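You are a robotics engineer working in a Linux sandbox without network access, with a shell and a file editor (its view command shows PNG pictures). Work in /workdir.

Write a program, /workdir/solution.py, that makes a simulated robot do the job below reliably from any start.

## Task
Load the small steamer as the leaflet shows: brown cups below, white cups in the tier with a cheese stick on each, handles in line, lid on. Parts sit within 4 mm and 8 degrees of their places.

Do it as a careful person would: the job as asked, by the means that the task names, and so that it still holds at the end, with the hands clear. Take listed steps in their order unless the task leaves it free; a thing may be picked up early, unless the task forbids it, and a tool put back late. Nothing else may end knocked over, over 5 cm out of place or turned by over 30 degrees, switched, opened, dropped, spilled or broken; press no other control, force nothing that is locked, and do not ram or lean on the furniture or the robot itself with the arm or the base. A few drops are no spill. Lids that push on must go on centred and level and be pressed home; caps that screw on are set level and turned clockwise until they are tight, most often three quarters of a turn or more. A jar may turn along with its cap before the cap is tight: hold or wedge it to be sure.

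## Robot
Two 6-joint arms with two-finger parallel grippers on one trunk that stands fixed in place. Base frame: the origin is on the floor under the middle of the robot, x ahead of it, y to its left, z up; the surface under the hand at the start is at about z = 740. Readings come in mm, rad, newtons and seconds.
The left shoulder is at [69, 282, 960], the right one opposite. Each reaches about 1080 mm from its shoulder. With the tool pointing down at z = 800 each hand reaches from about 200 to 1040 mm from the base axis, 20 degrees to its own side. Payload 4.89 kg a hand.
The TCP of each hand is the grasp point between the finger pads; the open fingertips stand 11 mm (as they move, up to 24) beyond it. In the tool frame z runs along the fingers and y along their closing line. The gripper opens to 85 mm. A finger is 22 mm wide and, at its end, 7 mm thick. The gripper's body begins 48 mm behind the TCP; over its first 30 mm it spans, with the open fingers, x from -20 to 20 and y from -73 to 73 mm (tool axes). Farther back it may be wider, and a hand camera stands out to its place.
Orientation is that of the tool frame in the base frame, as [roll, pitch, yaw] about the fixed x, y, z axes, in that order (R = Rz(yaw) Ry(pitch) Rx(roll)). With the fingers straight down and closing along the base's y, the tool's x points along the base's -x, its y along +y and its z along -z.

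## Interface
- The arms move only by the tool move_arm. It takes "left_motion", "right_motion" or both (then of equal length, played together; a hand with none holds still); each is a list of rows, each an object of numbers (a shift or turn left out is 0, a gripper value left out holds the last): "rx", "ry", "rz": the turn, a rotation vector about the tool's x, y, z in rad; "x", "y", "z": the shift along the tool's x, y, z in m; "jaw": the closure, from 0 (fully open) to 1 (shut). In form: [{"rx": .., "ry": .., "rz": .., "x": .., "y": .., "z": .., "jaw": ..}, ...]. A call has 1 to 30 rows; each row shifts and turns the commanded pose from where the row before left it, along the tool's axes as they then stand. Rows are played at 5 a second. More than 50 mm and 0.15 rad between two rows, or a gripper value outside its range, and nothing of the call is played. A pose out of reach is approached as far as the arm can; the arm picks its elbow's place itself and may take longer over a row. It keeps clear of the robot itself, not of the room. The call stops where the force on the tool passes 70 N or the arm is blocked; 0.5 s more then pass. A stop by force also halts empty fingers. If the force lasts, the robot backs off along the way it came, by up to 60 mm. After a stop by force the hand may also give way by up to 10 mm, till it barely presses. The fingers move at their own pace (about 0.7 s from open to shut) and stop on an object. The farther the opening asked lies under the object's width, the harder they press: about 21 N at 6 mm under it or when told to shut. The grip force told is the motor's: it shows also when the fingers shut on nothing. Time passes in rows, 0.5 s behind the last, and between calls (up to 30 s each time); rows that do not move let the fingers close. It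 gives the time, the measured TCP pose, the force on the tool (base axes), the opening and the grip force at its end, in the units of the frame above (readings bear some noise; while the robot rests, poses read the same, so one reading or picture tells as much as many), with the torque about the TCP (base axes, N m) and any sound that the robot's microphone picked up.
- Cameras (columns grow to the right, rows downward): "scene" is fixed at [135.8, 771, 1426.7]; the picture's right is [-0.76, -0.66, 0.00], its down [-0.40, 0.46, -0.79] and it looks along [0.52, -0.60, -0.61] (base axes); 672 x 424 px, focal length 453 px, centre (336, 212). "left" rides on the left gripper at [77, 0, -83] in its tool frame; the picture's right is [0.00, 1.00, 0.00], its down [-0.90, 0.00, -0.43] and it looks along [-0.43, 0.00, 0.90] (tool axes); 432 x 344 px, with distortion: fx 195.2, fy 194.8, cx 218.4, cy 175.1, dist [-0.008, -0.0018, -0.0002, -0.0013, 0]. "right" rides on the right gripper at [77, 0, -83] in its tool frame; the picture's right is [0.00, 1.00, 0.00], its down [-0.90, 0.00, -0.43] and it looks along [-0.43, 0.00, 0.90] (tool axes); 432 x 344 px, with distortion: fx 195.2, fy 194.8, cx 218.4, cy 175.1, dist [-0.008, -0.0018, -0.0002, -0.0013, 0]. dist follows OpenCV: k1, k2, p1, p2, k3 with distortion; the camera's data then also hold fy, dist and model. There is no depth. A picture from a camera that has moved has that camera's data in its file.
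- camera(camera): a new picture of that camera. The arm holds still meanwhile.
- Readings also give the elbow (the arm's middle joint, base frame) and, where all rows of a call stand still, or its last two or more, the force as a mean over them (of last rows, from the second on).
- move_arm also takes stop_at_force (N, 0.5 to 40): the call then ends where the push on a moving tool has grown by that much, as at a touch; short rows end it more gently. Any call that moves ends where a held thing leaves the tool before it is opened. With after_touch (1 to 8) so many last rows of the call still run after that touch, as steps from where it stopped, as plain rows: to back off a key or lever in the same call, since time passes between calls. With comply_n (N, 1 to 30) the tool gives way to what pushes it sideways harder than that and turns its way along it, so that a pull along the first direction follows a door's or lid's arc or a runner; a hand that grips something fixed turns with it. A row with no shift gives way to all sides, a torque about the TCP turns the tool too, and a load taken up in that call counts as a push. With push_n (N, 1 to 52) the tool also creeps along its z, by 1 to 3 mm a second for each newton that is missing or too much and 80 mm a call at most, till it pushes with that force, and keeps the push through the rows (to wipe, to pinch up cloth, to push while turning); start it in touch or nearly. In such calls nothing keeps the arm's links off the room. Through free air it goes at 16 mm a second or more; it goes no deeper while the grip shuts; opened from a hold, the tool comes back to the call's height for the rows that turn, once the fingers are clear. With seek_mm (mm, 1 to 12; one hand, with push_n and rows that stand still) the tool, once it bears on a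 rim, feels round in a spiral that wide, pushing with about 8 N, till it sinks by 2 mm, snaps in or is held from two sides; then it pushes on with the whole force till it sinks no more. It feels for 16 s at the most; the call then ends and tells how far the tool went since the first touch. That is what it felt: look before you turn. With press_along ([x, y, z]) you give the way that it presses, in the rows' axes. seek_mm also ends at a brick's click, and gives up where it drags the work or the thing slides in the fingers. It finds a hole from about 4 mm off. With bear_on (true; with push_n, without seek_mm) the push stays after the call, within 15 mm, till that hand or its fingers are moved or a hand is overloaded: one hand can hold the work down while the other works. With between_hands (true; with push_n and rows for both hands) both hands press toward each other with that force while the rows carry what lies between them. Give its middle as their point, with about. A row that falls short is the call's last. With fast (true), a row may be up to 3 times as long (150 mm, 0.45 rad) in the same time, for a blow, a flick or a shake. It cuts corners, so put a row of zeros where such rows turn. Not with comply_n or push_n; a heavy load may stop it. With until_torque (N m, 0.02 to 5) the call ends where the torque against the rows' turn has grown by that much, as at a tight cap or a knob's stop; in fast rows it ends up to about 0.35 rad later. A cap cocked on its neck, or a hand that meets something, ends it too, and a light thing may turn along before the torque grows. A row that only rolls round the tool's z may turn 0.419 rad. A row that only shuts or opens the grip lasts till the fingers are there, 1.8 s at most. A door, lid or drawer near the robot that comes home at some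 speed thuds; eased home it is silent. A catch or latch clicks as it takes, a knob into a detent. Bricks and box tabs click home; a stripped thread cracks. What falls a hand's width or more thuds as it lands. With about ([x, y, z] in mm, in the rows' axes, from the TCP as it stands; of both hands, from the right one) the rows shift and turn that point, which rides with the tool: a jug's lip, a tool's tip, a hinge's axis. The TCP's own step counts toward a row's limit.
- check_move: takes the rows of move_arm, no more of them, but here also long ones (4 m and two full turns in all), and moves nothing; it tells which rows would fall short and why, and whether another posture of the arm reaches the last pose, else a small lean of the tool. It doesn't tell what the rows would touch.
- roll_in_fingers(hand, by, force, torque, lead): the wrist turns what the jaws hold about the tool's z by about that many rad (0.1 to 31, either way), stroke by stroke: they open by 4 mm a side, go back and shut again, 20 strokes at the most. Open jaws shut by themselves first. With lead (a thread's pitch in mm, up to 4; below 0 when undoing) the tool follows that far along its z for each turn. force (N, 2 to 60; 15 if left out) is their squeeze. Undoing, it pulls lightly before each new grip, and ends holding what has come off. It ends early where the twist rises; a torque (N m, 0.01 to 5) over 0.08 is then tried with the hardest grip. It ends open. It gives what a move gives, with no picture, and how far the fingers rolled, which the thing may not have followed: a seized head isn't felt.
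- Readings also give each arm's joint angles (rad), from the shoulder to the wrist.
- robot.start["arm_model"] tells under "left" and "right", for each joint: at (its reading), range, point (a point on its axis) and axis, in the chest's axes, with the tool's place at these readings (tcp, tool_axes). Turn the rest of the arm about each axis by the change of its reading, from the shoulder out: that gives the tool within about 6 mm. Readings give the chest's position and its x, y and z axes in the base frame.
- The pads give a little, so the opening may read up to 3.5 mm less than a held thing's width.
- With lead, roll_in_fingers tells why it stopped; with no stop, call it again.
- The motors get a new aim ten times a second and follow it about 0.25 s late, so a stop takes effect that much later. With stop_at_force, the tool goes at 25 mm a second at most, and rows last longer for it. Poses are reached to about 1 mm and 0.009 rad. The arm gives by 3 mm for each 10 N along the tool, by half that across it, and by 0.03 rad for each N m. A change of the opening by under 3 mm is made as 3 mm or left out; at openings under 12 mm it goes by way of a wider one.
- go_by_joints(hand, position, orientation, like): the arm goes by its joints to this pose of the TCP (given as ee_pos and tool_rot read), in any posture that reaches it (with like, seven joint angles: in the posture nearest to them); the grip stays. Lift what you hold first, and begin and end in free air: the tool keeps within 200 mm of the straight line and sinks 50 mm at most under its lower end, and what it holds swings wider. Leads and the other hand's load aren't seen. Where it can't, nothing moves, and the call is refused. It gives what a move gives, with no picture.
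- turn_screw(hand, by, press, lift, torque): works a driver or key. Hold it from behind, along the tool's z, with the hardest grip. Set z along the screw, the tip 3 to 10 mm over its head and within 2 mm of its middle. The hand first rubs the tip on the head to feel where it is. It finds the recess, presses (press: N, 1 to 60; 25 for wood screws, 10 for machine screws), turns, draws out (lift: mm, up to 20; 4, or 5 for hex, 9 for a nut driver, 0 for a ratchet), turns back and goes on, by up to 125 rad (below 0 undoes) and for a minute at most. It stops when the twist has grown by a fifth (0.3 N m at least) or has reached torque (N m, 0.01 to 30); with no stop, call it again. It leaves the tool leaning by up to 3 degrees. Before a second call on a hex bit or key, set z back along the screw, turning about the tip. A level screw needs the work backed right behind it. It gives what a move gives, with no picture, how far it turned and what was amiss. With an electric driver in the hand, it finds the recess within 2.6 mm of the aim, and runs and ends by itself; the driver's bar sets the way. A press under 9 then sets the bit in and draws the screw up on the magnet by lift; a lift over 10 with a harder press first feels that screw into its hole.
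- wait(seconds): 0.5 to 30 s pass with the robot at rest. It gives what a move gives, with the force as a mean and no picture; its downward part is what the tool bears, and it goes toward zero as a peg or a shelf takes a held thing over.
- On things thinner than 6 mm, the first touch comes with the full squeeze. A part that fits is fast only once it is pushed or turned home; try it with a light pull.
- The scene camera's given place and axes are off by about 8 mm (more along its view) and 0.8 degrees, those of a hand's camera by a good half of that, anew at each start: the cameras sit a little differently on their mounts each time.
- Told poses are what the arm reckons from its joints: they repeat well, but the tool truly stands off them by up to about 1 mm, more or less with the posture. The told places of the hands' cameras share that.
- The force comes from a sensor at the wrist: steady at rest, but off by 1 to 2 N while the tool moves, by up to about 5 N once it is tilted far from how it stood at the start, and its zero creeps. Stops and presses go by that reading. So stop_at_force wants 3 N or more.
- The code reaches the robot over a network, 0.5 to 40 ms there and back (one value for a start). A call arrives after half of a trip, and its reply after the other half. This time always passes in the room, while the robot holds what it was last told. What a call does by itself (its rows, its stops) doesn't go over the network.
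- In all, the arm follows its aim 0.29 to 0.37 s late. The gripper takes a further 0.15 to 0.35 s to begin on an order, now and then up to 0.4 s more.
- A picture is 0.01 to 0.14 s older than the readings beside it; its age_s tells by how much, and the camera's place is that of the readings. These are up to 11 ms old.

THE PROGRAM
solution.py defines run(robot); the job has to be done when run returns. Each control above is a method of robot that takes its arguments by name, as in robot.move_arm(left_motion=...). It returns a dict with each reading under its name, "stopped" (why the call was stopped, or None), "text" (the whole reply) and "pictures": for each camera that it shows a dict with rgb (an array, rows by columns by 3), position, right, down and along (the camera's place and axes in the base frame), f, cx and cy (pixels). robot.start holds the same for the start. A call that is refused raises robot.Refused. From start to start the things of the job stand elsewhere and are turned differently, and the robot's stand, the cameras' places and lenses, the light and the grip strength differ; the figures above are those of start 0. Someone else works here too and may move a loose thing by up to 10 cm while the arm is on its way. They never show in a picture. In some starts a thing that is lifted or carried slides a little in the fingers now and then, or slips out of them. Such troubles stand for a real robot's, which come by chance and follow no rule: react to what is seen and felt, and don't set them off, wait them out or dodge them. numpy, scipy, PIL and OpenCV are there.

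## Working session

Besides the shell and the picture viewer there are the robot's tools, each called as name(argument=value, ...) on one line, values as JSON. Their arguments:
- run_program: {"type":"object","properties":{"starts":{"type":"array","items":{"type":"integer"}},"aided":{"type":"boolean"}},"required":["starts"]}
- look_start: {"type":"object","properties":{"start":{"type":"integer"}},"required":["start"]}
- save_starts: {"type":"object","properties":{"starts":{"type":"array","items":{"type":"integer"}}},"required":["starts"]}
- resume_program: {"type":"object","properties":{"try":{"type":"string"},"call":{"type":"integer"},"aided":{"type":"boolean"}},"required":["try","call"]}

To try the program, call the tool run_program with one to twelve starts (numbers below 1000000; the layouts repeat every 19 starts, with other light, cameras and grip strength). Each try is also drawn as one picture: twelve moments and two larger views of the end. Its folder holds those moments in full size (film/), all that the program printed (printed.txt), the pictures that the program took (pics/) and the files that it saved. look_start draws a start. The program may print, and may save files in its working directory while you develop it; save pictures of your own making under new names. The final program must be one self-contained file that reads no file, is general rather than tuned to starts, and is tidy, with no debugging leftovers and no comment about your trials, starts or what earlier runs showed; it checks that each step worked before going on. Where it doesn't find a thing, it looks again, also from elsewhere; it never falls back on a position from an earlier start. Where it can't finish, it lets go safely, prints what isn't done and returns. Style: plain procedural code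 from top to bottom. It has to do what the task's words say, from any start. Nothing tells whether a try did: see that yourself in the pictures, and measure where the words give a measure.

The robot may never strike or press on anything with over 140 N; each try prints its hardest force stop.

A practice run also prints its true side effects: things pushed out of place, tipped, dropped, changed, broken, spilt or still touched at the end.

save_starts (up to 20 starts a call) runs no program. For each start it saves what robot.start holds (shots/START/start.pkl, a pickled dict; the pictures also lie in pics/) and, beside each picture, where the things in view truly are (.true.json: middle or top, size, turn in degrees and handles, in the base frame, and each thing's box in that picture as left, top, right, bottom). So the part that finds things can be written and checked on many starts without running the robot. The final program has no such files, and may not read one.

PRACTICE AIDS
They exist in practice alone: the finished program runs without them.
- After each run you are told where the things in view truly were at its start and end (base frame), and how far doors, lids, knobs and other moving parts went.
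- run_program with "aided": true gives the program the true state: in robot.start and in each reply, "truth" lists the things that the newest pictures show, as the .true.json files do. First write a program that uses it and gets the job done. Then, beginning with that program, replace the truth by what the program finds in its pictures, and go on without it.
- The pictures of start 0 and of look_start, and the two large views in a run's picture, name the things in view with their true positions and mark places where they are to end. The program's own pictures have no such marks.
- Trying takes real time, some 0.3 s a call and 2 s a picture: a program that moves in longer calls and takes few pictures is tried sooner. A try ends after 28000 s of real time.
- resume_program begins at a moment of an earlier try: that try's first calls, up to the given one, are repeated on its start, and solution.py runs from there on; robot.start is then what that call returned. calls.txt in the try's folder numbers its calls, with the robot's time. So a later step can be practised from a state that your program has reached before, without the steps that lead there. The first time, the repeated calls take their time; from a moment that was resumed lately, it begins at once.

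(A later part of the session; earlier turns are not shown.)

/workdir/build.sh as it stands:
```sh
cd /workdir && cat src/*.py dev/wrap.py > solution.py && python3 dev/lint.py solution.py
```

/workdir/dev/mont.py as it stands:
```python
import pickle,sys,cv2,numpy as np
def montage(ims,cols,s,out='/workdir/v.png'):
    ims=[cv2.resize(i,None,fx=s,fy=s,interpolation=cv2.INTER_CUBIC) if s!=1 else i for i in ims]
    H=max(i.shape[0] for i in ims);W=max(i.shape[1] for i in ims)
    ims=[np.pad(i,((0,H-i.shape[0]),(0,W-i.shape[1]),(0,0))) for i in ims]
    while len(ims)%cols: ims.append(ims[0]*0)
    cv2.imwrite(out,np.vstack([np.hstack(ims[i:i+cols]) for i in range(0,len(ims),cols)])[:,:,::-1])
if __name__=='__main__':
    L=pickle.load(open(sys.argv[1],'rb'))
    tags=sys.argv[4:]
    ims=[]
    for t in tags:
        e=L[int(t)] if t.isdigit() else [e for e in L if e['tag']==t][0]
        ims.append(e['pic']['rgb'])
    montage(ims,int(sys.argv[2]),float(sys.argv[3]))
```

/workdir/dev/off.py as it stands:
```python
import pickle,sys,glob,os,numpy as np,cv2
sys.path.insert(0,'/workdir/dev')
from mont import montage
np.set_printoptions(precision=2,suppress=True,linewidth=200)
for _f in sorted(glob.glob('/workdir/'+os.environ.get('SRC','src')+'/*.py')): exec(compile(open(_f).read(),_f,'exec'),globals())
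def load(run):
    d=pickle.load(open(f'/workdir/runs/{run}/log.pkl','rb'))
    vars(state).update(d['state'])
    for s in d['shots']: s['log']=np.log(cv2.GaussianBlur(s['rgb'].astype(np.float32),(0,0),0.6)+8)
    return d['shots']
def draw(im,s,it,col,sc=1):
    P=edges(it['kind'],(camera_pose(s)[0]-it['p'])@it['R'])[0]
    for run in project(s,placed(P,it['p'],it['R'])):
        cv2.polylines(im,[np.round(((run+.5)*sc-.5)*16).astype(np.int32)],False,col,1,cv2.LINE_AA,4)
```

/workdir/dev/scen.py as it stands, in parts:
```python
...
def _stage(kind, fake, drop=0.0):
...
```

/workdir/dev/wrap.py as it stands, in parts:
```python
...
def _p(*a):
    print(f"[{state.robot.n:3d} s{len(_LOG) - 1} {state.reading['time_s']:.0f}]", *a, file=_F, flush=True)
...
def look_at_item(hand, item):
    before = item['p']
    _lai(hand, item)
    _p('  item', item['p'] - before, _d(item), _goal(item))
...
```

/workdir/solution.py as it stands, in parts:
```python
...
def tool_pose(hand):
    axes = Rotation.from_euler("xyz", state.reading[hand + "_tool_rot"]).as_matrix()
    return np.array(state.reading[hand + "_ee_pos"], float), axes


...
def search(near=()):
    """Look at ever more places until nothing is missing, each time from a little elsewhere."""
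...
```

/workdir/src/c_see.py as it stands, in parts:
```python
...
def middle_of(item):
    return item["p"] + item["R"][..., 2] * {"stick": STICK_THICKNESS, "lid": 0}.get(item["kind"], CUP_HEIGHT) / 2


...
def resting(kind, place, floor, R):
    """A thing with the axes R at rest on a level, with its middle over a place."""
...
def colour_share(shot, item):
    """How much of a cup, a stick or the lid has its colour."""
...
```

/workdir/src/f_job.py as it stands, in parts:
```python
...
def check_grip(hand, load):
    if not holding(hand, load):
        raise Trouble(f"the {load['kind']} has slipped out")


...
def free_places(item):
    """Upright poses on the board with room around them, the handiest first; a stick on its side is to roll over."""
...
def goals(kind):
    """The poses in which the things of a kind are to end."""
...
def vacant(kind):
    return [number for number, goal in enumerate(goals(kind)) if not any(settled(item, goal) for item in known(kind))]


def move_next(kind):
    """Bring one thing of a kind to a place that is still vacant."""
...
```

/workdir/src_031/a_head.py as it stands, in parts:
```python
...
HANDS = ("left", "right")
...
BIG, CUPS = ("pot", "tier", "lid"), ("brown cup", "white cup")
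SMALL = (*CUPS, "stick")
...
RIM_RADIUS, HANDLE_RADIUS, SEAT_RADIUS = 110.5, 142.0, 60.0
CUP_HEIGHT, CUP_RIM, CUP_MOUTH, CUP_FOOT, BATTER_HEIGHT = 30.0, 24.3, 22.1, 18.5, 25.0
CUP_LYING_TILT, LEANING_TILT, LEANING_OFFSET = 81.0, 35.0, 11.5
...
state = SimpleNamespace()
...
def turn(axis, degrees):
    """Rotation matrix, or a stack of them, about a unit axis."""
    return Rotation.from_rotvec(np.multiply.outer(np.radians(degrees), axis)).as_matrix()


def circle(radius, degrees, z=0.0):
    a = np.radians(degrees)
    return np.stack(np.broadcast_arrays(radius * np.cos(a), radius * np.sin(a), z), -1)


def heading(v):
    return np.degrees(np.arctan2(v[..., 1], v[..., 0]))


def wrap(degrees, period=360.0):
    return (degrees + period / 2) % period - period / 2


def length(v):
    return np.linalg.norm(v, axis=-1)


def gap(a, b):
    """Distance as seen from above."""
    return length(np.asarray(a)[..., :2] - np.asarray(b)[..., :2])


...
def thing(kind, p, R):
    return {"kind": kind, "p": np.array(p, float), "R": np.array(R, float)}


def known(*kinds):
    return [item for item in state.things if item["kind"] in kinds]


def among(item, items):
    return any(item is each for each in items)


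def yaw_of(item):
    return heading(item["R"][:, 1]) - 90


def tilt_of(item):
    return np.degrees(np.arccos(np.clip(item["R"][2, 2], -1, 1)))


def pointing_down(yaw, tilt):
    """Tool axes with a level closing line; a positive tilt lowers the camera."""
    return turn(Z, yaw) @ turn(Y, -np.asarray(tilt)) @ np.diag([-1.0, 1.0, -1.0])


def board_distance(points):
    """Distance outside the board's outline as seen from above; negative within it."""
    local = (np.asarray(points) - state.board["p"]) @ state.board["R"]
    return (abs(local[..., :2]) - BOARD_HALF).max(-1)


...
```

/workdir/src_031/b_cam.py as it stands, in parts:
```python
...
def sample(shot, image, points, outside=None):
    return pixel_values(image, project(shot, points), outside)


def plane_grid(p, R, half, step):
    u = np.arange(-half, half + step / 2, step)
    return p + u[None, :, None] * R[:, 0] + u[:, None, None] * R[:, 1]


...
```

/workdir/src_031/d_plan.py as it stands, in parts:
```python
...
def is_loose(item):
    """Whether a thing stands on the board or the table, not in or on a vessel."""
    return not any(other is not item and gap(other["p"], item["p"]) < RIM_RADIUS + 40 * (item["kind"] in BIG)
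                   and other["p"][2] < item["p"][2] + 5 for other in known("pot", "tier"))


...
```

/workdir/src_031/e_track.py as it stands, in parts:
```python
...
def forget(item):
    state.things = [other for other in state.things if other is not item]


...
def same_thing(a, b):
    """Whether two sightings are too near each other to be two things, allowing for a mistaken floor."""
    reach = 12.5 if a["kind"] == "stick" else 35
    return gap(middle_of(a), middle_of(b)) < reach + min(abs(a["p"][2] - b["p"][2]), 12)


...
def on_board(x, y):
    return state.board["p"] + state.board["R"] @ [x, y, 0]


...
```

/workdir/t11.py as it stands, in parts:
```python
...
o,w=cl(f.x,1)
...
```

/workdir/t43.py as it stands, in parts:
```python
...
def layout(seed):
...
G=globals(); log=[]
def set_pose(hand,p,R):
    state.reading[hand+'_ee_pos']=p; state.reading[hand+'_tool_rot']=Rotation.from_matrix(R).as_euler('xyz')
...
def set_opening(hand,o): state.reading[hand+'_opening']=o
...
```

View /workdir/v.png

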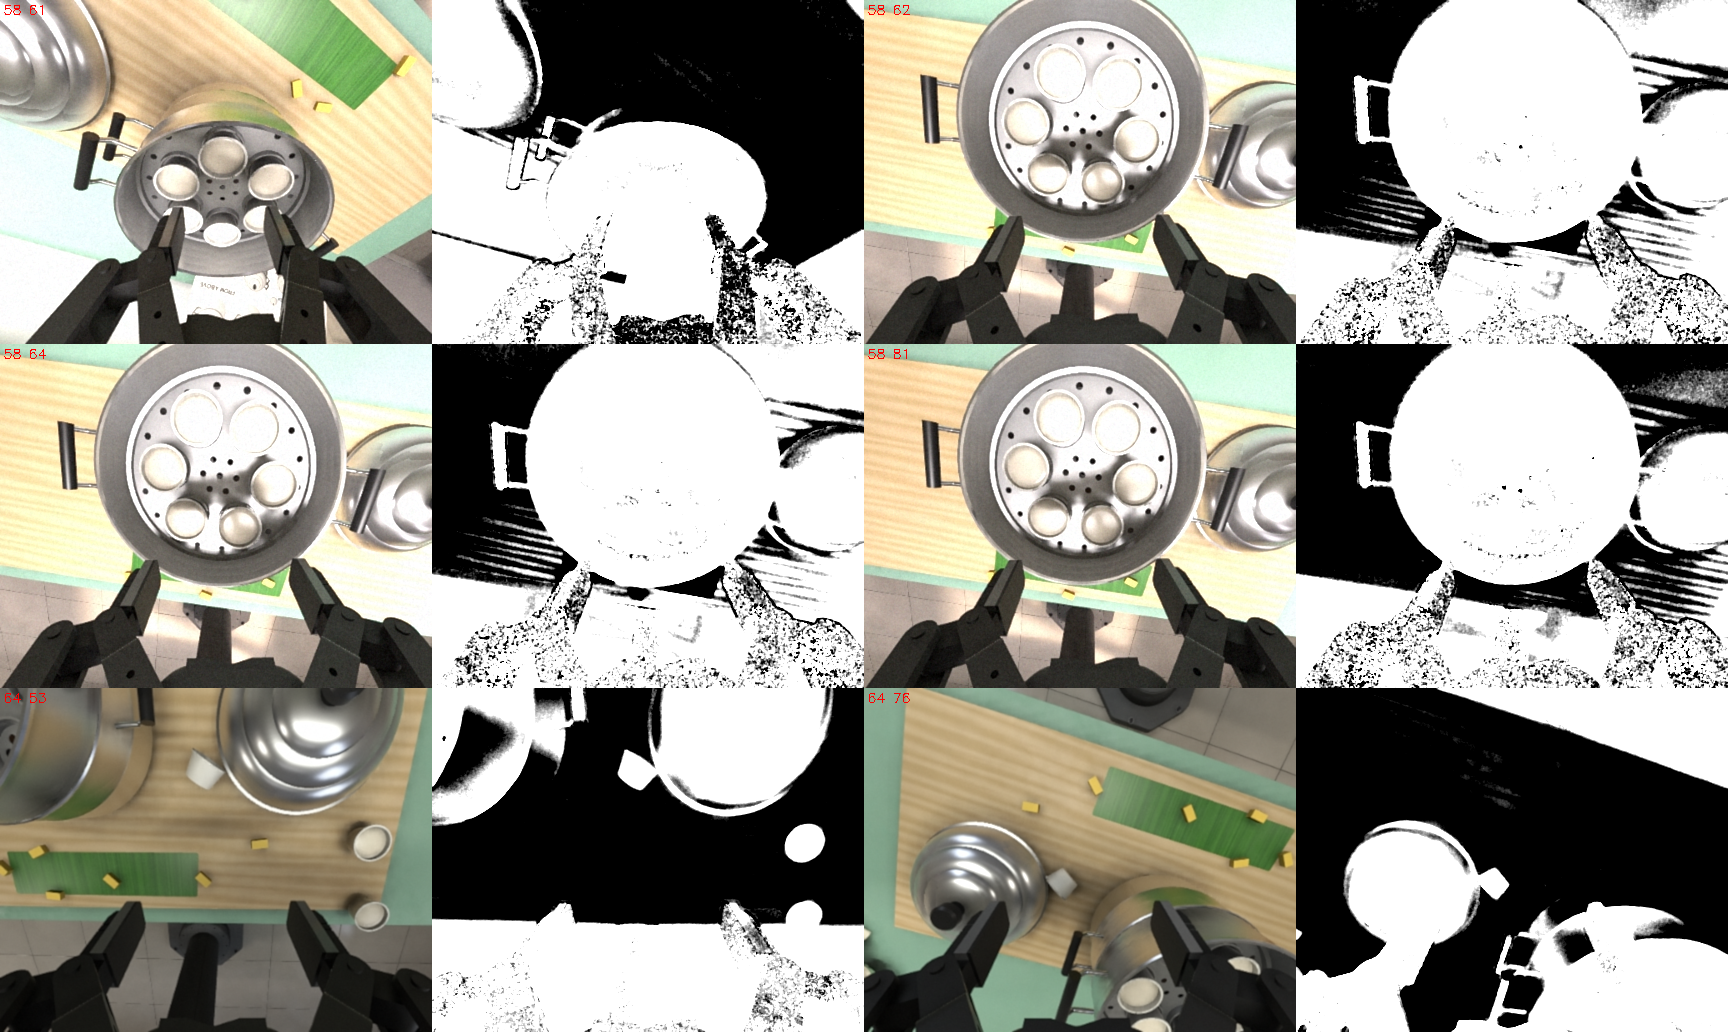

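```bash
cd /workdir && export OMP_NUM_THREADS=1 OPENBLAS_NUM_THREADS=1 && cat > t66.py <<'E'
exec(open('dev/off.py').read())
import re
for d in sorted(glob.glob('runs/0[23][0-9]_start*')):
    r=os.path.basename(d)
    if r[:3] not in('029','030','031','032') or r=='031_start58' or not os.path.exists(d+'/log.pkl'): continue
    lines=[l for l in open(d+'/trace.txt') if 'GONE' in l]
    if not lines: continue
    L=pickle.load(open(d+'/log.pkl','rb')); S=L['shots']; vars(state).update(L['state'])
    for l in lines[:14]:
        m=re.match(r'\[ *\d+ s(\d+) \d+\] +- GONE ([a-z ]+) \[([^\]]*)\].*err\[([^\]]*)\]',l)
        if not m: continue
        s=S[int(m[1])]; p=np.array(m[3].split(),float); e=np.array(m[4].split(),float)
        s['log']=np.log(cv2.GaussianBlur(s['rgb'].astype(np.float32),(0,0),0.6)+8); state.mount=s['mount']
        patch=sample(s,s['log'],plane_grid(p+(8 if m[2]=='stick' else 28)*Z,np.eye(3),24,3.))[...,1]
        print(r,m[1],m[2],p,'err',round(length(e)),'sat',round((patch>np.log(245)).mean(),2),round((patch>np.log(230)).mean(),2))
E
python3 t66.py
```

```text
029_start30 50 stick [583.9 -42.5 752. ] err 82 sat 0.0 0.0
029_start30 55 white cup [877.5 -50.8 869.4] err 60 sat 0.0 0.0
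029_start30 59 white cup [653.2 174.5 752. ] err 1 sat 0.0 0.0
029_start32 17 white cup [ 724.5 -244.8  752. ] err 80 sat 0.0 0.0
029_start32 25 brown cup [622.2 488.5 752. ] err 42 sat 0.0 0.0
029_start34 19 brown cup [612.7 556.6 752. ] err 48 sat 0.0 0.0
029_start36 19 brown cup [623.4 263.7 752. ] err 49 sat 0.0 0.0
030_start40 19 brown cup [728.3 183.  752. ] err 78 sat 0.0 0.0
030_start41 28 brown cup [575.7 301.6 752. ] err 85 sat 0.0 0.0
030_start41 40 stick [664.4 -78.9 752. ] err 55 sat 0.0 0.0
030_start43 29 stick [573.3 103.4 752. ] err 1 sat 0.0 0.0
030_start43 29 stick [571.9  52.2 752. ] err 1 sat 0.0 0.0
030_start43 32 stick [ 560.5 -102.4  752. ] err 1 sat 0.0 0.0
030_start43 36 stick [529.1 -44.4 752. ] err 66 sat 0.0 0.0
030_start44 50 white cup [ 595.8 -343.7  758.3] err 1 sat 0.0 0.0
030_start45 28 brown cup [678.5 483.5 752. ] err 81 sat 0.0 0.0
030_start47 37 stick [751.7  89.3 752. ] err 83 sat 0.1 0.1
030_start48 19 brown cup [692.3 292.3 752. ] err 73 sat 0.0 0.0
030_start50 17 stick [ 670.  -168.6  752. ] err 109 sat 0.0 0.07
030_start50 83 stick [770.4 -93.9 896. ] err 1 sat 0.63 0.73
031_start44 50 white cup [ 596.5 -345.   758.3] err 1 sat 0.0 0.0
031_start59 71 white cup [ 798.  -200.2  770.3] err 142 sat 0.0 0.0
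031_start60 35 stick [664.5 -77.7 752. ] err 55 sat 0.0 0.0
032_start58 17 stick [676.3   0.5 752. ] err 2 sat 0.1 0.12
032_start58 17 white cup [ 729.8 -247.2  752. ] err 79 sat 0.87 0.93
032_start58 62 white cup [926.5 106.6 870.8] err 1 sat 0.8 0.89
032_start58 62 white cup [925.7  49.  870.8] err 1 sat 0.87 0.92
032_start58 77 stick [733.1 180.7 752. ] err 2 sat 0.0 0.0
032_start58 84 stick [670.6 -46.1 752. ] err 1 sat 0.27 0.42
032_start58 98 white cup [926.8 107.4 870.7] err 1 sat 0.77 0.91
032_start58 102 stick [617.8  75.9 752. ] err 94 sat 0.61 0.78
032_start58 102 stick [676.1   2.2 752. ] err 1 sat 0.12 0.17
032_start58 102 stick [671.6 -45.7 752. ] err 1 sat 0.12 0.21
032_start58 118 stick [671.8 -41.7 752. ] err 4 sat 0.17 0.3
032_start58 119 stick [675.5   2.1 752. ] err 1 sat 0.38 0.6
032_start58 153 stick [618.3  75.1 752. ] err 93 sat 0.64 0.8
032_start58 153 stick [675.7   1.9 752. ] err 1 sat 0.12 0.21
032_start62 22 brown cup [547.9 191.1 752. ] err 51 sat 0.0 0.0
032_start62 38 stick [ 561.6 -100.9  752. ] err 1 sat 0.0 0.0
032_start63 46 white cup [ 665.5 -429.9  752. ] err 71 sat 0.0 0.0
032_start63 53 white cup [ 595.2 -344.7  758.3] err 1 sat 0.0 0.0
032_start66 22 brown cup [702.6 275.8 752. ] err 82 sat 0.0 0.0
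032_start66 28 stick [752.4  88.  752. ] err 84 sat 0.0 0.0
032_start66 29 stick [750.1  62.6 752. ] err 73 sat 0.0 0.0
032_start66 42 stick [753.4  94.8 752. ] err 78 sat 0.05 0.05
```

```bash
cd /workdir && python3 - <<'E'
import sys; sys.path.insert(0,'dev'); from ed import F
with F('c_see') as rep:
    rep('''def rim_map(shot, grid, step):''','''def washed_out(shot, item):
    """Whether the picture is so over-exposed about a cup or a stick that its edges may be lost."""
    green = sample(shot, shot["log"], plane_grid(middle_of(item) + 5 * Z, np.eye(3), CUP_RIM, 3.0))[..., 1]
    return (green > np.log(245)).mean() > 0.25


def rim_map(shot, grid, step):''')
with F('d_plan') as rep:
    rep('''    for tilt in np.arange(-50.0, 51, 5):
''','''    for tilt in [*np.arange(-50.0, 51, 5), *((-80.0, -65.0, 65.0, 80.0) if kind in CUPS else ())]:
''')
with F('e_track') as rep:
    rep('''        if not any(same_thing(item, other) for other in found) and (near or colour_share(shot, item) < 0.1):
            forget(item)
''','''        unseen = not any(same_thing(item, other) for other in found) and not washed_out(shot, item)
        if unseen and (near or colour_share(shot, item) < 0.1):
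            forget(item)
''')
    rep('''    """A picture of a place by the hand on its side, or else by the other one; None if neither can."""
    hands = HANDS if (place - state.board["p"]) @ state.board["R"][:, 1] > 0 else HANDS[::-1]
    for hand in hands:
''','''    """A picture of a place by the hand on its side, or else by the other one; None if neither can.

    After every second setback in a row the other hand goes first.
    """
    on_the_left = (place - state.board["p"]) @ state.board["R"][:, 1] > 0
    swapped = state.setbacks > 0 and state.setbacks % 2 == 0
    for hand in HANDS if on_the_left != swapped else HANDS[::-1]:
''')
with F('f_job') as rep:
    rep('''            return check_grip(hand, load)
        set_opening(hand, opening)
''','''            return check_grip(hand, load)
        set_opening(hand, opening)
        if kind in SMALL:
            forget(item)
''')
    rep('''    """Upright poses on the board with room around them, the handiest first; a stick on its side is to roll over."""
''','''    """Poses on the board with room around them, the handiest first.

    A stick on its side is to roll over; a lying cup is to stand, or failing that to lie with its mouth to the robot.
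    """
''')
    rep('''    axes = turn(Z, [90, yaw_of(item)] if kind == "stick" else [yaw_of(item)]) @ turn(Y, 60 * item.get("on_side", 0))
''','''    axes = turn(Z, [90, yaw_of(item)] if kind == "stick" else [yaw_of(item)]) @ turn(Y, 60 * item.get("on_side", 0))
    lying = turn(Z, [180, 130, 230]) @ turn(Y, CUP_LYING_TILT) if kind in CUPS and tilt_of(item) > 45 else []
''')
    rep('''    cost = 0.03 * gap(spots, item["p"] if kind in BIG else on_board(-100, 0)) - np.minimum((room - towering).min(1), 50)
    best = [n for n in np.argsort(cost) if room[n].min() > 5][:120:6]
    return [resting(kind, spots[n], state.board["p"][2], R) for n in best for R in axes]
''','''    handy, ample = (item["p"], 90) if kind in BIG else (on_board(-100, 0), 50)
    cost = 0.03 * gap(spots, handy) - np.minimum((room - towering).min(1), ample)
    best = spots[[n for n in np.argsort(cost) if room[n].min() > 5][:spread * 6:6]]
    return [resting(kind, spot, state.board["p"][2], R) for group in (axes, lying) for spot in best for R in group]
''')
    rep('''def free_places(item):''','''def free_places(item, spread):''')
    rep('''in free_places(state.held.item) if''','''in free_places(state.held.item, 20) if''')
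    rep('''def regrasp(items):
    """Stand one of the things on a free part of the board, to be taken anew; else they are to be looked for anew."""
    for item in items:
        for place in free_places(item)[:8]:
''','''def neighbours(items):
    """The loose things that are close enough to one of the items to be in the hand's way, the closest first."""
    def apart(other):
        radius = RIM_RADIUS if other["kind"] in BIG else CUP_RIM
        return min(gap(middle_of(other), middle_of(item)) for item in items) - radius

    loose = [other for other in known("tier", "lid", *SMALL) if is_loose(other) and not among(other, items)]
    return sorted((other for other in loose if apart(other) < (90 if other["kind"] in BIG else 50)), key=apart)


def regrasp(items):
    """Put one of the things, or else a neighbour, on a free part of the board; failing that, they are sought anew."""
    for item in items + neighbours(items):
        for place in free_places(item, 5):
''')
    rep('''            else:
                move_next(kind)
            if kind in SMALL and not vacant(kind):
''','''            else:
                move_next(kind)
                state.setbacks = 0
            if kind in SMALL and not vacant(kind):
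''')
    rep('''            print(f"Trouble: {trouble}.")
            troubled = True
''','''            print(f"Trouble: {trouble}.")
            troubled, state.setbacks = True, state.setbacks + 1
''')
    rep('''    state.held, state.strength, state.searches = None, 21.0, 0
''','''    state.held, state.strength, state.searches, state.setbacks = None, 21.0, 0, 0
''')
E
sed -i 's/def free_places(item, spread)/def free_places(item, count)/; s/\[:spread \* 6:6\]/[:6 * count:6]/' src/f_job.py
sh build.sh; cat t43.py; cat dev/scen.py | head -80
```

```text
unused: [] lines 1800
# planner-only rehearsal on random layouts
exec(open('/workdir/dev/off.py').read())
import copy,time
L=pickle.load(open('layouts.pkl','rb'))
class Ref(Exception): pass
def nominal():
    l=L[10]; B=l['board']; out=[]
    for k in BIG:
        t=next(t for t in l['things'] if t['kind']==k); out.append(thing(k,t['p']-B['p'],t['R']))
    for x in(-82,-160):
        for y in(258,338,418): out.append(thing('brown cup',[x,y,0],np.eye(3))); out.append(thing('white cup',[x,-y+15,0],np.eye(3)))
    for y in np.linspace(-110,110,6): out.append(thing('stick',[-140,y,0],np.eye(3)))
    return out
def free(it,others):
    a=np.array(outline(it))
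    if it['kind']=='stick' and it['p'][0]<-198.5 and (it['p'][0]+abs(it['R'][0,0])*6.5+abs(it['R'][0,1])*12)>-199: return False
    for o in others:
        ks=[it['kind'],o['kind']]; need={2:38,1:50,0:65}[ks.count('stick')]
        if any(k in BIG for k in ks): need=143 if 'stick' in ks else 148
        if gap(it['p'],o['p'])<need: return False
    for o in others:
        if o is it: continue
        b=np.array(outline(o))
        if (it['kind'] in BIG)!=(o['kind'] in BIG): continue
        d=np.hypot(a[:,None,0]-b[:,0],a[:,None,1]-b[:,1])-(a[:,2]+a[:,3])[:,None]-(b[:,2]+b[:,3])
        if d.min()<8: return False
    return True
def layout(seed):
    r=np.random.default_rng(seed); T=nominal()
    for n in list(r.permutation(len(T)))*2:
        it=T[n]
        for _ in range(2):
            new=thing(it['kind'],it['p']+np.append(r.uniform(-90,90,2),0),turn(Z,r.uniform(-180,180)) if it['kind']!='tier' else it['R'])
            x,y=new['p'][:2]
            if it['kind']=='tier' or not(-225<x<190 and abs(y)<430): continue
            if it['kind'] in CUPS and -210<x<-190: continue
            if it['kind'] in BIG and (x<40 or r.random()<.6): continue
            if free(new,[o for o in T if o is not it]):
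                if x<-200: new['p'][2]=-12
                else: new['p'][2]=PLATE_HEIGHT.get(it['kind'],0)
                it.update(new); break
    far=max(t['p'][0] for t in T if t['kind'] in BIG)
    xs=[x for x in (710,760,810,860) if x+far<990 and x+T[0]['p'][0]<945]
    B=np.array([r.choice(xs),r.choice([-70,-20,30,80,130]),752.])
    for t in T: t['p']=t['p']+B; t['range']=300
    return T,B
G=globals(); log=[]
def set_pose(hand,p,R):
    state.reading[hand+'_ee_pos']=p; state.reading[hand+'_tool_rot']=Rotation.from_matrix(R).as_euler('xyz')
def move_through(hand,poses,step=45.0,opening=None,**o):
    set_pose(hand,*poses[-1])
    if opening is not None: state.reading[hand+'_opening']=opening
def set_opening(hand,o): state.reading[hand+'_opening']=o
grip=lambda h,l:set_opening(h,l['width'])
def lower(hand,p,R,enough,step=45.): set_pose(hand,p+(4*Z if step<5 else 0),R); return tool_pose(hand)[0][2]
holding=lambda h,l:True
snap=lambda hand:dict(hand=hand,p=tool_pose(hand)[0],R=tool_pose(hand)[1])
look_at_item=lambda h,i:None
look_at_load=lambda h,l:None
confirm=observe=lambda *a:None
measure=lambda *a:True
_rg=regrasp
def regrasp(items): log.append('regrasp '+items[0]['kind']); _rg(items)
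_pk=pick
def pick(hand,item,load):
    if load['handicap']>1: log.append('lengthwise')
    _pk(hand,item,load)
def rehearse(seed):
    log.clear(); T,B=layout(seed); l=L[10]
    state.robot=SimpleNamespace(Refused=Ref); state.reading={}
    state.shoulder=l['shoulder']; state.mount=l['mount']; state.table=740.; state.board=thing('board',B,np.eye(3))
    state.things,state.done,state.attempts,state.held,state.strength=T,[],[],None,21.; state.searches=0
    for h,p in(('left',[670,325,1076]),('right',[540,-150,1105])):
        set_pose(h,np.array(p,float),pointing_down(0,0)); state.reading[h+'_opening']=85.; state.reading[h+'_grip_force']=0
    try:
        for h in HANDS[::-1]:
            sh=[]
            for n,d in enumerate((260,220,250,210,270,220)): sh.append(look_at(h,known('pot')[0]['p']+circle(40,137*n),d,sh))
        for k in ["brown cup","tier","white cup","stick","lid"]: complete(k)
        withdraw(); return 'ok'
    except Trouble as e: return 'FAIL '+str(e)
if __name__=='__main__':
    import builtins
    G['print']=lambda m:log.append(m)
    for seed in (range(int(sys.argv[1]),int(sys.argv[2])) if len(sys.argv)==3 else map(int,sys.argv[2:])):
        t=time.time(); res=rehearse(seed)
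        builtins.print(seed,res,state.board['p'][:2],known('pot')[0]['p'][:2].round(),round(time.time()-t),list(dict.fromkeys(log))[:4],flush=True)

# ======== staged scenarios (development only) ========
def _stage(kind, fake, drop=0.0):
    real = [it for it in known(kind) if not it.get('staged')]
    best = (np.inf,)
    for way in holds(kind):
        if way['handicap'] > best[0]: break
        for hand in HANDS:
            c, frame, opening = pick_pose(hand, way, fake)
            if frame is None: continue
            for it in real:
                t = c + way['handicap'] + pick_pose(hand, way, it)[0]
                if t < best[0]: best = (t, hand, dict(way), it, opening)
    if len(best) == 1: return _p('STAGE impossible', kind)
    _, hand, load, it, opening = best
    pick(hand, it, load)
    _, frame, opening = pick_pose(hand, load, fake)
    p, R = tool_for(load, frame['p'], frame['R'])
    hover, entry = way_in(kind, p, sidestep(fake))
    travel(hand, hover, R, load=load)
    move_through(hand, [(entry, R)])
    lower(hand, p + (drop - 1) * Z, R, p[2] + drop + 2)
    set_opening(hand, opening)
    state.held = None
    move_through(hand, [(entry, R), (hover, R)], 20)
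    state.things.append(dict(fake, range=300.0, staged=1))
    _p('STAGED', kind, fake['p'])
_ts2 = take_stock
def take_stock():
    _ts2()
    top = state.board['p'][2]
    if state.board['p'][0] > 835:
        for y, x, yaw in ((150, -202, 90), (90, -202, 0), (30, -202, 45), (-90, -205, 110), (-150, -201, 170)):
            _stage('stick', resting('stick', on_board(x, y), top, turn(Z, yaw)))
        state.skip = 1
    else:
        for kind, y, x in (('brown cup', 200, -203.5), ('white cup', -120, -202.5), ('white cup', -200, -204.5)):
            _stage(kind, resting(kind, on_board(x, y), top, np.eye(3)))
    state.things = [it for it in state.things if not it.get('staged')]
    for y in (345, 115, -115, -345): observe(look_from_either(on_board(-100, y), 350))
    search()
    _p('FOUND', [len(known(k)) for k in BIG + SMALL])
```

```bash
cd /workdir && export OMP_NUM_THREADS=1 OPENBLAS_NUM_THREADS=1 && sed -i 's/p+(4\*Z if step<5 else 0)/p+((4 if step<1 else 14)*Z if step<5 else 0)/; s/state.searches=0$/state.searches=state.setbacks=0/' t43.py && cat > t67.py <<'E'
exec(open('t43.py').read().split("if __name__")[0])
import builtins
G['print']=lambda m:log.append(m)
_pk2=pick
def pick(hand,item,load):
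    log.append(f"{item['kind']}:{hand[0]}:{tilt_of({'R':-load['R']}):.0f}"); _pk2(hand,item,load)
def trial(seed):
    log.clear(); T,B=layout(seed); l=L[10]; r=np.random.default_rng(seed)
    state.robot=SimpleNamespace(Refused=Ref); state.reading={}
    state.shoulder=l['shoulder']; state.mount=l['mount']; state.table=740.; state.board=thing('board',B,np.eye(3))
    state.things,state.done,state.attempts,state.held,state.strength=T,[],[],None,21.; state.searches=state.setbacks=0
    for h,p in(('left',[670,325,1076]),('right',[540,-150,1105])):
        set_pose(h,np.array(p,float),pointing_down(0,0)); state.reading[h+'_opening']=85.; state.reading[h+'_grip_force']=0
    kind=CUPS[seed%2]
    if kind=='white cup':
        for c,g in zip(known('brown cup'),goals('brown cup')): c.update(g)
        known('tier')[0].update(goals('tier')[0]); state.done=['brown cup','tier']
    cups=known(kind); n=r.integers(0,5)
    for c,g in zip(cups[1:1+n],sorted(goals(kind),key=lambda g:-length(g['p'][:2]))): c.update(g)
    c=cups[0]
    while 1:
        big=r.choice([b for b in known(*BIG) if b['p'][2]<840 and (b['kind']=='pot' or (b['kind']=='lid')==(kind=='white cup'))])
        place=big['p']+circle(RIM_RADIUS+r.uniform(22,45),r.uniform(80,280))
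        if board_distance(place)<-20 and all(gap(place,o['p'])>(RIM_RADIUS+21 if o['kind'] in BIG else 52 if o['kind'] in CUPS else 35) for o in T if o is not c): break
    yaw=r.uniform(0,360)
    c.update(resting(kind,place,752.,turn(Z,yaw)@turn(Y,CUP_LYING_TILT)))
    desc=f"{kind} by {big['kind']} d{gap(place,big['p'])-RIM_RADIUS:.0f} at {heading(place-big['p']):.0f} mouth {wrap(yaw-heading(big['p']-place)):.0f}"
    try:
        for _ in range(12):
            if not vacant(kind): return desc,'ok'
            move_next(kind)
        return desc,'LOOP'
    except Trouble as e: return desc,'FAIL '+str(e)
for seed in (range(int(sys.argv[1]),int(sys.argv[2])) if len(sys.argv)==3 else map(int,sys.argv[2:])):
    t=time.time(); res=trial(seed)
    k=next((i for i,x in enumerate(log) if 'regrasp' in x),len(log))
    builtins.print(seed,*res,round(time.time()-t),log[k:k+9],flush=True)
E
(timeout 550 python3 t67.py 0 20 > o1.txt 2>&1 &) ; timeout 550 python3 t67.py 20 40 > o2.txt 2>&1; sleep 15; cat o1.txt o2.txt | cut -c1-260
```

```text
0 brown cup by tier d44 at -117 mouth -62 ok 14 ['regrasp brown cup', 'brown cup:r:80', 'lengthwise', 'brown cup:r:25']
1 white cup by lid d44 at 109 mouth 53 ok 32 ['regrasp white cup', 'lid:r:5', 'regrasp white cup', 'white cup:r:80', 'white cup:l:25']
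2 brown cup by pot d29 at -117 mouth -30 FAIL no brown cup can be gripped 35 ['regrasp brown cup', 'stick:l:15', 'lengthwise', 'regrasp brown cup']
3 white cup by pot d27 at -120 mouth 149 ok 3 []
4 brown cup by tier d34 at -85 mouth -66 ok 14 ['regrasp brown cup', 'brown cup:l:80', 'lengthwise', 'brown cup:r:25']
5 white cup by lid d41 at -177 mouth 100 ok 2 []
6 brown cup by tier d30 at 154 mouth 161 ok 2 []
7 white cup by pot d22 at -116 mouth -137 ok 7 ['regrasp white cup', 'white cup:r:50', 'white cup:l:5']
8 brown cup by pot d45 at 144 mouth -40 ok 21 ['regrasp brown cup', 'brown cup:l:80', 'lengthwise', 'brown cup:r:30']
9 white cup by lid d29 at -159 mouth -101 ok 19 ['regrasp white cup', 'white cup:r:80', 'lengthwise', 'white cup:l:25']
10 brown cup by tier d27 at -114 mouth -12 ok 36 ['regrasp brown cup', 'tier:l:0', 'regrasp brown cup', 'brown cup:l:65', 'brown cup:l:30']
11 white cup by pot d33 at -160 mouth -10 FAIL no white cup can be gripped 57 ['regrasp white cup', 'stick:r:50', 'lengthwise', 'regrasp white cup']
12 brown cup by pot d44 at 118 mouth 127 FAIL no brown cup can be gripped 62 ['regrasp brown cup', 'stick:l:30', 'regrasp brown cup', 'tier:l:0', 'regrasp brown cup']
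13 white cup by lid d42 at -118 mouth 32 ok 4 ['regrasp white cup', 'white cup:r:50', 'white cup:r:10']
14 brown cup by tier d30 at -139 mouth -91 ok 36 ['regrasp brown cup', 'tier:l:0', 'regrasp brown cup', 'brown cup:l:80', 'lengthwise', 'brown cup:r:25']
15 white cup by lid d41 at 149 mouth 47 ok 13 ['regrasp white cup', 'white cup:l:80', 'lengthwise', 'white cup:r:25']
16 brown cup by pot d42 at -109 mouth -55 FAIL no brown cup can be gripped 19 ['regrasp brown cup']
17 white cup by lid d26 at -168 mouth 121 ok 2 []
18 brown cup by pot d44 at -167 mouth -141 ok 2 []
19 white cup by pot d43 at 135 mouth 67 ok 13 ['regrasp white cup', 'white cup:l:80', 'lengthwise', 'white cup:l:25']
20 brown cup by pot d33 at 104 mouth -96 FAIL no brown cup can be gripped 51 ['regrasp brown cup', 'tier:l:0', 'regrasp brown cup']
21 white cup by pot d37 at -84 mouth 56 FAIL no white cup can be gripped 135 ['regrasp white cup', 'lid:r:0', 'regrasp white cup']
22 brown cup by pot d27 at 98 mouth -43 FAIL no brown cup can be gripped 50 ['regrasp brown cup', 'tier:l:0', 'regrasp brown cup']
23 white cup by lid d37 at 106 mouth 115 FAIL no white cup can be gripped 49 ['regrasp white cup', 'lid:r:0', 'regrasp white cup']
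24 brown cup by tier d41 at -138 mouth 105 ok 2 []
25 white cup by pot d22 at 123 mouth -171 ok 3 []
26 brown cup by pot d27 at 94 mouth -17 FAIL no brown cup can be gripped 131 ['regrasp brown cup', 'tier:l:0', 'regrasp brown cup']
27 white cup by lid d29 at 104 mouth -168 ok 18 ['regrasp white cup', 'white cup:r:80', 'white cup:r:25']
28 brown cup by tier d42 at -127 mouth -42 ok 34 ['regrasp brown cup', 'tier:l:0', 'regrasp brown cup', 'brown cup:l:80', 'brown cup:l:30']
29 white cup by pot d34 at -176 mouth 92 FAIL no white cup can be gripped 71 ['regrasp white cup', 'stick:r:10', 'regrasp white cup']
```

```bash
cd /workdir && cp dev/scen.py dev/scen_edge.py && python3 - <<'E'
s=open('dev/scen.py').read()
s=s[:s.index('_ts2 = take_stock')]
s=s.replace("def _stage(kind, fake, drop=0.0):\n    real = [it for it in known(kind) if not it.get('staged')]","def _stage(kind, fake, drop=0.0, real=None):\n    real = real or [it for it in known(kind) if not it.get('staged')]")
s+='''
_ts2 = take_stock
def take_stock():
    _ts2()
    if abs(state.board['p'][0] - 710) > 5 and abs(state.board['p'][0] - 760) > 5: return
    top = state.board['p'][2]
    for kind, big, angles in (('brown cup', 'pot', (150, 165, 180)), ('white cup', 'lid', (130, 150, 180))):
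        b = known(big)[0]
        cup = known(kind)[0]
        place = next(p for p in free_places(dict(cup, R=turn(Y, 81)), 20) if tilt_of(p) > 45)
        _stage(kind, place)
        cup = state.things[-1]
        look_at_item('left' if tool_pose('left')[0][2] < tool_pose('right')[0][2] else 'right', cup)
        for d in (45, 55, 65):
            for a in angles + (200, 215):
                spot = b['p'] + circle(RIM_RADIUS + d, a)
                fake = resting(kind, spot, top, turn(Z, a + 180 + 25) @ turn(Y, CUP_LYING_TILT))
                if among(cup, state.things) and all(gap(spot, o['p']) > 50 for o in known(*SMALL) if o is not cup):
                    _stage(kind, fake, real=[cup])
    state.things = [it for it in state.things if not it.get('staged')]
    search()
    _p('FOUND', [len(known(k)) for k in BIG + SMALL])
'''
open('dev/scen.py','w').write(s)
E
cat src/*.py dev/wrap.py dev/scen.py > solution.py; python3 -c "import ast;ast.parse(open('solution.py').read())"; sed -i 's/abs(state.board\[.p.\]\[0\] - 710) > 5 and abs(state.board\[.p.\]\[0\] - 760) > 5: return/not (abs(state.board["p"][0] - 710) < 5 or abs(state.board["p"][0] - 860) < 5): return/' dev/scen.py;  cat src/*.py dev/wrap.py dev/scen.py > solution.py; grep -n '860) < 5' solution.py
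```

```text
1832:    if not (abs(state.board["p"][0] - 710) < 5 or abs(state.board["p"][0] - 860) < 5): return
```

run_program(starts=[58,64,0,9,10,3], aided=true)

```text
start 58: the program ran to its end; ended at 851 s after 412 calls; force stops 0; side effects: none; picture: runs/033_start58/film.png
truly, at the start (base frame, mm): small steamer pot middle [876.0, 78.0, 814.0], turned -90.0 degrees; small steamer tier middle [879.0, 393.0, 785.0], turned -68.0 degrees; small steamer lid middle [879.0, -227.0, 806.0], turned -90.0 degrees; brown batter cup middle [655.0, 304.0, 767.0], turned -78.0 degrees; white batter cup middle [618.0, -105.0, 767.0], turned 154.0 degrees; cheese stick middle [734.0, 127.0, 757.0], turned -43.0 degrees; brown batter cup middle [623.0, 390.0, 767.0], turned -25.0 degrees; white batter cup middle [651.0, -247.0, 767.0], turned -90.0 degrees; cheese stick middle [734.0, 182.0, 757.0], turned -157.0 degrees; brown batter cup middle [651.0, 483.0, 767.0], turned -90.0 degrees; white batter cup middle [651.0, -327.0, 767.0], turned -90.0 degrees; cheese stick middle [671.0, -46.0, 757.0], turned 160.0 degrees; brown batter cup middle [729.0, 323.0, 767.0], turned -90.0 degrees; white batter cup middle [729.0, -167.0, 767.0], turned -90.0 degrees; cheese stick middle [676.0, 2.0, 757.0], turned -136.0 degrees; brown batter cup middle [729.0, 403.0, 767.0], turned -90.0 degrees
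truly, at the end (base frame, mm): small steamer pot middle [876.0, 78.0, 814.0], turned -90.0 degrees; small steamer tier middle [875.0, 79.0, 900.0], turned -91.0 degrees; small steamer lid middle [875.0, 78.0, 978.0], turned -136.0 degrees; purple puto pack middle [796.0, -635.0, 762.0], turned 3.0 degrees; white puto pack middle [796.0, -730.0, 762.0], turned -2.0 degrees
cpu 99.8

start 64: the program ran to its end; ended at 785 s after 407 calls; force stops 0; side effects: none; picture: runs/033_start64/film.png
truly, at the start (base frame, mm): small steamer pot middle [826.0, 78.0, 814.0], turned -90.0 degrees; small steamer tier middle [829.0, 393.0, 785.0], turned -68.0 degrees; small steamer lid middle [829.0, -227.0, 806.0], turned -90.0 degrees; brown batter cup middle [601.0, 323.0, 767.0], turned -90.0 degrees; white batter cup middle [573.0, -170.0, 767.0], turned -42.0 degrees; cheese stick middle [636.0, 244.0, 757.0], turned -50.0 degrees; brown batter cup middle [569.0, 411.0, 767.0], turned -104.0 degrees; white batter cup middle [601.0, -247.0, 767.0], turned -90.0 degrees; cheese stick middle [664.0, 172.0, 757.0], turned -156.0 degrees; brown batter cup middle [601.0, 483.0, 767.0], turned -90.0 degrees; white batter cup middle [567.0, -348.0, 767.0], turned -47.0 degrees; cheese stick middle [675.0, -178.0, 757.0], turned 6.0 degrees; brown batter cup middle [679.0, 323.0, 767.0], turned -90.0 degrees; white batter cup middle [675.0, -119.0, 767.0], turned 72.0 degrees; cheese stick middle [588.0, 163.0, 757.0], turned -7.0 degrees; brown batter cup middle [679.0, 403.0, 767.0], turned -90.0 degrees
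truly, at the end (base frame, mm): small steamer pot middle [826.0, 78.0, 814.0], turned -90.0 degrees; small steamer tier middle [827.0, 79.0, 900.0], turned -90.0 degrees; small steamer lid middle [827.0, 80.0, 978.0], turned -143.0 degrees; purple puto pack middle [746.0, -635.0, 762.0], turned 3.0 degrees; white puto pack middle [746.0, -730.0, 762.0], turned -2.0 degrees
cpu 79.6

start 0: the program ran to its end; ended at 1535 s after 673 calls; force stops 0; side effects: none; picture: runs/033_start0/film.png
truly, at the start (base frame, mm): small steamer pot middle [776.0, 78.0, 814.0], turned -90.0 degrees; small steamer tier middle [779.0, 393.0, 785.0], turned -68.0 degrees; small steamer lid middle [779.0, -227.0, 806.0], turned -90.0 degrees; brown batter cup middle [551.0, 323.0, 767.0], turned -90.0 degrees; white batter cup middle [554.0, -128.0, 767.0], turned -50.0 degrees; cheese stick middle [553.0, 200.0, 757.0], turned -11.0 degrees; brown batter cup middle [531.0, 422.0, 767.0], turned -95.0 degrees; white batter cup middle [516.0, -242.0, 767.0], turned 36.0 degrees; cheese stick middle [618.0, 147.0, 757.0], turned -2.0 degrees; brown batter cup middle [515.0, 507.0, 767.0], turned -131.0 degrees; white batter cup middle [522.0, -331.0, 767.0], turned -92.0 degrees; cheese stick middle [533.0, 112.0, 757.0], turned -27.0 degrees; brown batter cup middle [629.0, 323.0, 767.0], turned -90.0 degrees; white batter cup middle [627.0, -107.0, 767.0], turned 85.0 degrees; cheese stick middle [515.0, 198.0, 757.0], turned -102.0 degrees; brown batter cup middle [629.0, 403.0, 767.0], turned -90.0 degrees
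truly, at the end (base frame, mm): small steamer pot middle [776.0, 78.0, 814.0], turned -90.0 degrees; small steamer tier middle [777.0, 77.0, 900.0], turned -92.0 degrees; small steamer lid middle [777.0, 76.0, 978.0], turned -78.0 degrees; white batter cup middle [724.0, 50.0, 886.0], turned 62.0 degrees; cheese stick middle [727.0, 108.0, 901.0], turned -32.0 degrees; white batter cup middle [830.0, 104.0, 886.0], turned 33.0 degrees; cheese stick middle [724.0, 49.0, 901.0], turned 28.0 degrees; white batter cup middle [774.0, 17.0, 886.0], turned -116.0 degrees; cheese stick middle [781.0, 136.0, 901.0], turned -92.0 degrees; white batter cup middle [828.0, 43.0, 886.0], turned 39.0 degrees; cheese stick middle [831.0, 103.0, 901.0], turned -152.0 degrees; white batter cup middle [780.0, 137.0, 886.0], turned -10.0 degrees; cheese stick middle [774.0, 16.0, 901.0], turned -92.0 degrees; white batter cup middle [727.0, 109.0, 886.0], turned -78.0 degrees; cheese stick middle [829.0, 46.0, 901.0], turned 148.0 degrees; purple puto pack middle [696.0, -635.0, 762.0], turned 3.0 degrees
Trouble: the brown cup has slipped out.
Trouble: the tier has slipped out.
Trouble: the tier has slipped out.
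Trouble: the white cup is not where it was.
Trouble: the white cup is not where it was.
Trouble: the white cup has slipped out.
Trouble: the white cup is not where it was.
cpu 303.1

start 9: the program ran to its end; ended at 201 s after 80 calls; force stops 0; side effects: none; picture: runs/033_start9/film.png
truly, at the start (base frame, mm): small steamer pot middle [926.0, 78.0, 814.0], turned -90.0 degrees; small steamer tier middle [929.0, 393.0, 785.0], turned -68.0 degrees; small steamer lid middle [929.0, -227.0, 806.0], turned -90.0 degrees; brown batter cup middle [704.0, 276.0, 767.0], turned 61.0 degrees; white batter cup middle [701.0, -167.0, 767.0], turned -90.0 degrees; cheese stick middle [723.0, 203.0, 757.0], turned -86.0 degrees; brown batter cup middle [683.0, 396.0, 767.0], turned 51.0 degrees; white batter cup middle [701.0, -247.0, 767.0], turned -90.0 degrees; cheese stick middle [761.0, 172.0, 757.0], turned 29.0 degrees; brown batter cup middle [701.0, 483.0, 767.0], turned -90.0 degrees; white batter cup middle [683.0, -343.0, 767.0], turned 56.0 degrees; cheese stick middle [780.0, -4.0, 757.0], turned 124.0 degrees; brown batter cup middle [779.0, 323.0, 767.0], turned -90.0 degrees; white batter cup middle [779.0, -167.0, 767.0], turned -90.0 degrees; cheese stick middle [778.0, -96.0, 757.0], turned 83.0 degrees; brown batter cup middle [760.0, 78.0, 767.0], turned 176.0 degrees
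truly, at the end (base frame, mm): small steamer pot middle [926.0, 78.0, 814.0], turned -90.0 degrees; small steamer tier middle [929.0, 393.0, 785.0], turned -68.0 degrees; small steamer lid middle [929.0, -227.0, 806.0], turned -90.0 degrees; brown batter cup middle [704.0, 276.0, 767.0], turned 61.0 degrees; white batter cup middle [701.0, -167.0, 767.0], turned -90.0 degrees; cheese stick middle [723.0, 203.0, 757.0], turned -86.0 degrees; brown batter cup middle [683.0, 396.0, 767.0], turned 51.0 degrees; white batter cup middle [701.0, -247.0, 767.0], turned -90.0 degrees; cheese stick middle [761.0, 172.0, 757.0], turned 29.0 degrees; brown batter cup middle [717.0, -65.0, 773.0], turned -96.0 degrees; white batter cup middle [705.0, 131.0, 773.0], turned 87.0 degrees; cheese stick middle [780.0, -4.0, 757.0], turned 124.0 degrees; brown batter cup middle [779.0, 323.0, 767.0], turned -90.0 degrees; white batter cup middle [779.0, -167.0, 767.0], turned -90.0 degrees; cheese stick middle [778.0, -96.0, 757.0], turned 83.0 degrees; brown batter cup middle [760.0, 78.0, 767.0], turned 176.0 degrees
Stopped: the white cup cannot be gripped as planned. Not done: brown cup, tier, white cup, stick, lid.
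cpu 34.9

start 10: the program ran to its end; ended at 197 s after 79 calls; force stops 0; side effects: none; picture: runs/033_start10/film.png
truly, at the start (base frame, mm): small steamer pot middle [926.0, 78.0, 814.0], turned -90.0 degrees; small steamer tier middle [929.0, 393.0, 785.0], turned -68.0 degrees; small steamer lid middle [929.0, -227.0, 806.0], turned -90.0 degrees; brown batter cup middle [693.0, 292.0, 767.0], turned 153.0 degrees; white batter cup middle [701.0, -167.0, 767.0], turned -90.0 degrees; cheese stick middle [713.0, 162.0, 757.0], turned 123.0 degrees; brown batter cup middle [701.0, 403.0, 767.0], turned -90.0 degrees; white batter cup middle [701.0, -247.0, 767.0], turned -90.0 degrees; cheese stick middle [771.0, 166.0, 757.0], turned 169.0 degrees; brown batter cup middle [701.0, 483.0, 767.0], turned -90.0 degrees; white batter cup middle [706.0, -351.0, 767.0], turned -33.0 degrees; cheese stick middle [667.0, -16.0, 757.0], turned 69.0 degrees; brown batter cup middle [779.0, 323.0, 767.0], turned -90.0 degrees; white batter cup middle [779.0, -167.0, 767.0], turned -90.0 degrees; cheese stick middle [781.0, 75.0, 757.0], turned 84.0 degrees; brown batter cup middle [779.0, 403.0, 767.0], turned -90.0 degrees
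truly, at the end (base frame, mm): small steamer pot middle [926.0, 78.0, 814.0], turned -90.0 degrees; small steamer tier middle [929.0, 393.0, 785.0], turned -68.0 degrees; small steamer lid middle [929.0, -227.0, 806.0], turned -90.0 degrees; brown batter cup middle [707.0, 273.0, 773.0], turned 94.0 degrees; white batter cup middle [701.0, -167.0, 767.0], turned -90.0 degrees; cheese stick middle [713.0, 162.0, 757.0], turned 123.0 degrees; brown batter cup middle [701.0, 403.0, 767.0], turned -90.0 degrees; white batter cup middle [701.0, -247.0, 767.0], turned -90.0 degrees; cheese stick middle [771.0, 166.0, 757.0], turned 169.0 degrees; brown batter cup middle [701.0, 483.0, 767.0], turned -90.0 degrees; white batter cup middle [706.0, -351.0, 767.0], turned -33.0 degrees; cheese stick middle [667.0, -16.0, 757.0], turned 69.0 degrees; brown batter cup middle [779.0, 323.0, 767.0], turned -90.0 degrees; white batter cup middle [779.0, -167.0, 767.0], turned -90.0 degrees; cheese stick middle [781.0, 75.0, 757.0], turned 84.0 degrees; brown batter cup middle [779.0, 403.0, 767.0], turned -90.0 degrees
Stopped: the left hand has no way to [781.  39. 866.]. Not done: brown cup, tier, white cup, stick, lid.
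cpu 32.9

start 3: the program ran to its end; ended at 210 s after 81 calls; force stops 0; side effects: none; picture: runs/033_start3/film.png
truly, at the start (base frame, mm): small steamer pot middle [865.0, -72.0, 814.0], turned 177.0 degrees; small steamer tier middle [779.0, 293.0, 785.0], turned -68.0 degrees; small steamer lid middle [779.0, -327.0, 806.0], turned -90.0 degrees; brown batter cup middle [551.0, 223.0, 767.0], turned -90.0 degrees; white batter cup middle [554.0, -219.0, 767.0], turned -27.0 degrees; cheese stick middle [544.0, 33.0, 757.0], turned -114.0 degrees; brown batter cup middle [515.0, 91.0, 767.0], turned 15.0 degrees; white batter cup middle [529.0, -341.0, 767.0], turned -68.0 degrees; cheese stick middle [610.0, 70.0, 757.0], turned -163.0 degrees; brown batter cup middle [551.0, 383.0, 767.0], turned -90.0 degrees; white batter cup middle [553.0, -446.0, 767.0], turned 95.0 degrees; cheese stick middle [610.0, 1.0, 757.0], turned 169.0 degrees; brown batter cup middle [629.0, 223.0, 767.0], turned -90.0 degrees; white batter cup middle [532.0, -92.0, 767.0], turned -26.0 degrees; cheese stick middle [611.0, -92.0, 757.0], turned 77.0 degrees; brown batter cup middle [575.0, 303.0, 767.0], turned 111.0 degrees
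truly, at the end (base frame, mm): small steamer pot middle [865.0, -72.0, 814.0], turned 177.0 degrees; small steamer tier middle [779.0, 293.0, 785.0], turned -68.0 degrees; small steamer lid middle [779.0, -327.0, 806.0], turned -90.0 degrees; brown batter cup middle [551.0, 223.0, 767.0], turned -90.0 degrees; white batter cup middle [558.0, 124.0, 773.0], turned -72.0 degrees; cheese stick middle [544.0, 33.0, 757.0], turned -114.0 degrees; brown batter cup middle [689.0, 104.0, 773.0], turned 70.0 degrees; white batter cup middle [529.0, -341.0, 767.0], turned -68.0 degrees; cheese stick middle [610.0, 70.0, 757.0], turned -163.0 degrees; brown batter cup middle [551.0, 383.0, 767.0], turned -90.0 degrees; white batter cup middle [553.0, -446.0, 767.0], turned 95.0 degrees; cheese stick middle [610.0, 1.0, 757.0], turned 169.0 degrees; brown batter cup middle [629.0, 223.0, 767.0], turned -90.0 degrees; white batter cup middle [532.0, -92.0, 767.0], turned -26.0 degrees; cheese stick middle [611.0, -92.0, 757.0], turned 77.0 degrees; brown batter cup middle [575.0, 303.0, 767.0], turned 111.0 degrees
Stopped: the white cup cannot be gripped as planned. Not done: brown cup, tier, white cup, stick, lid.
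cpu 42.5
```

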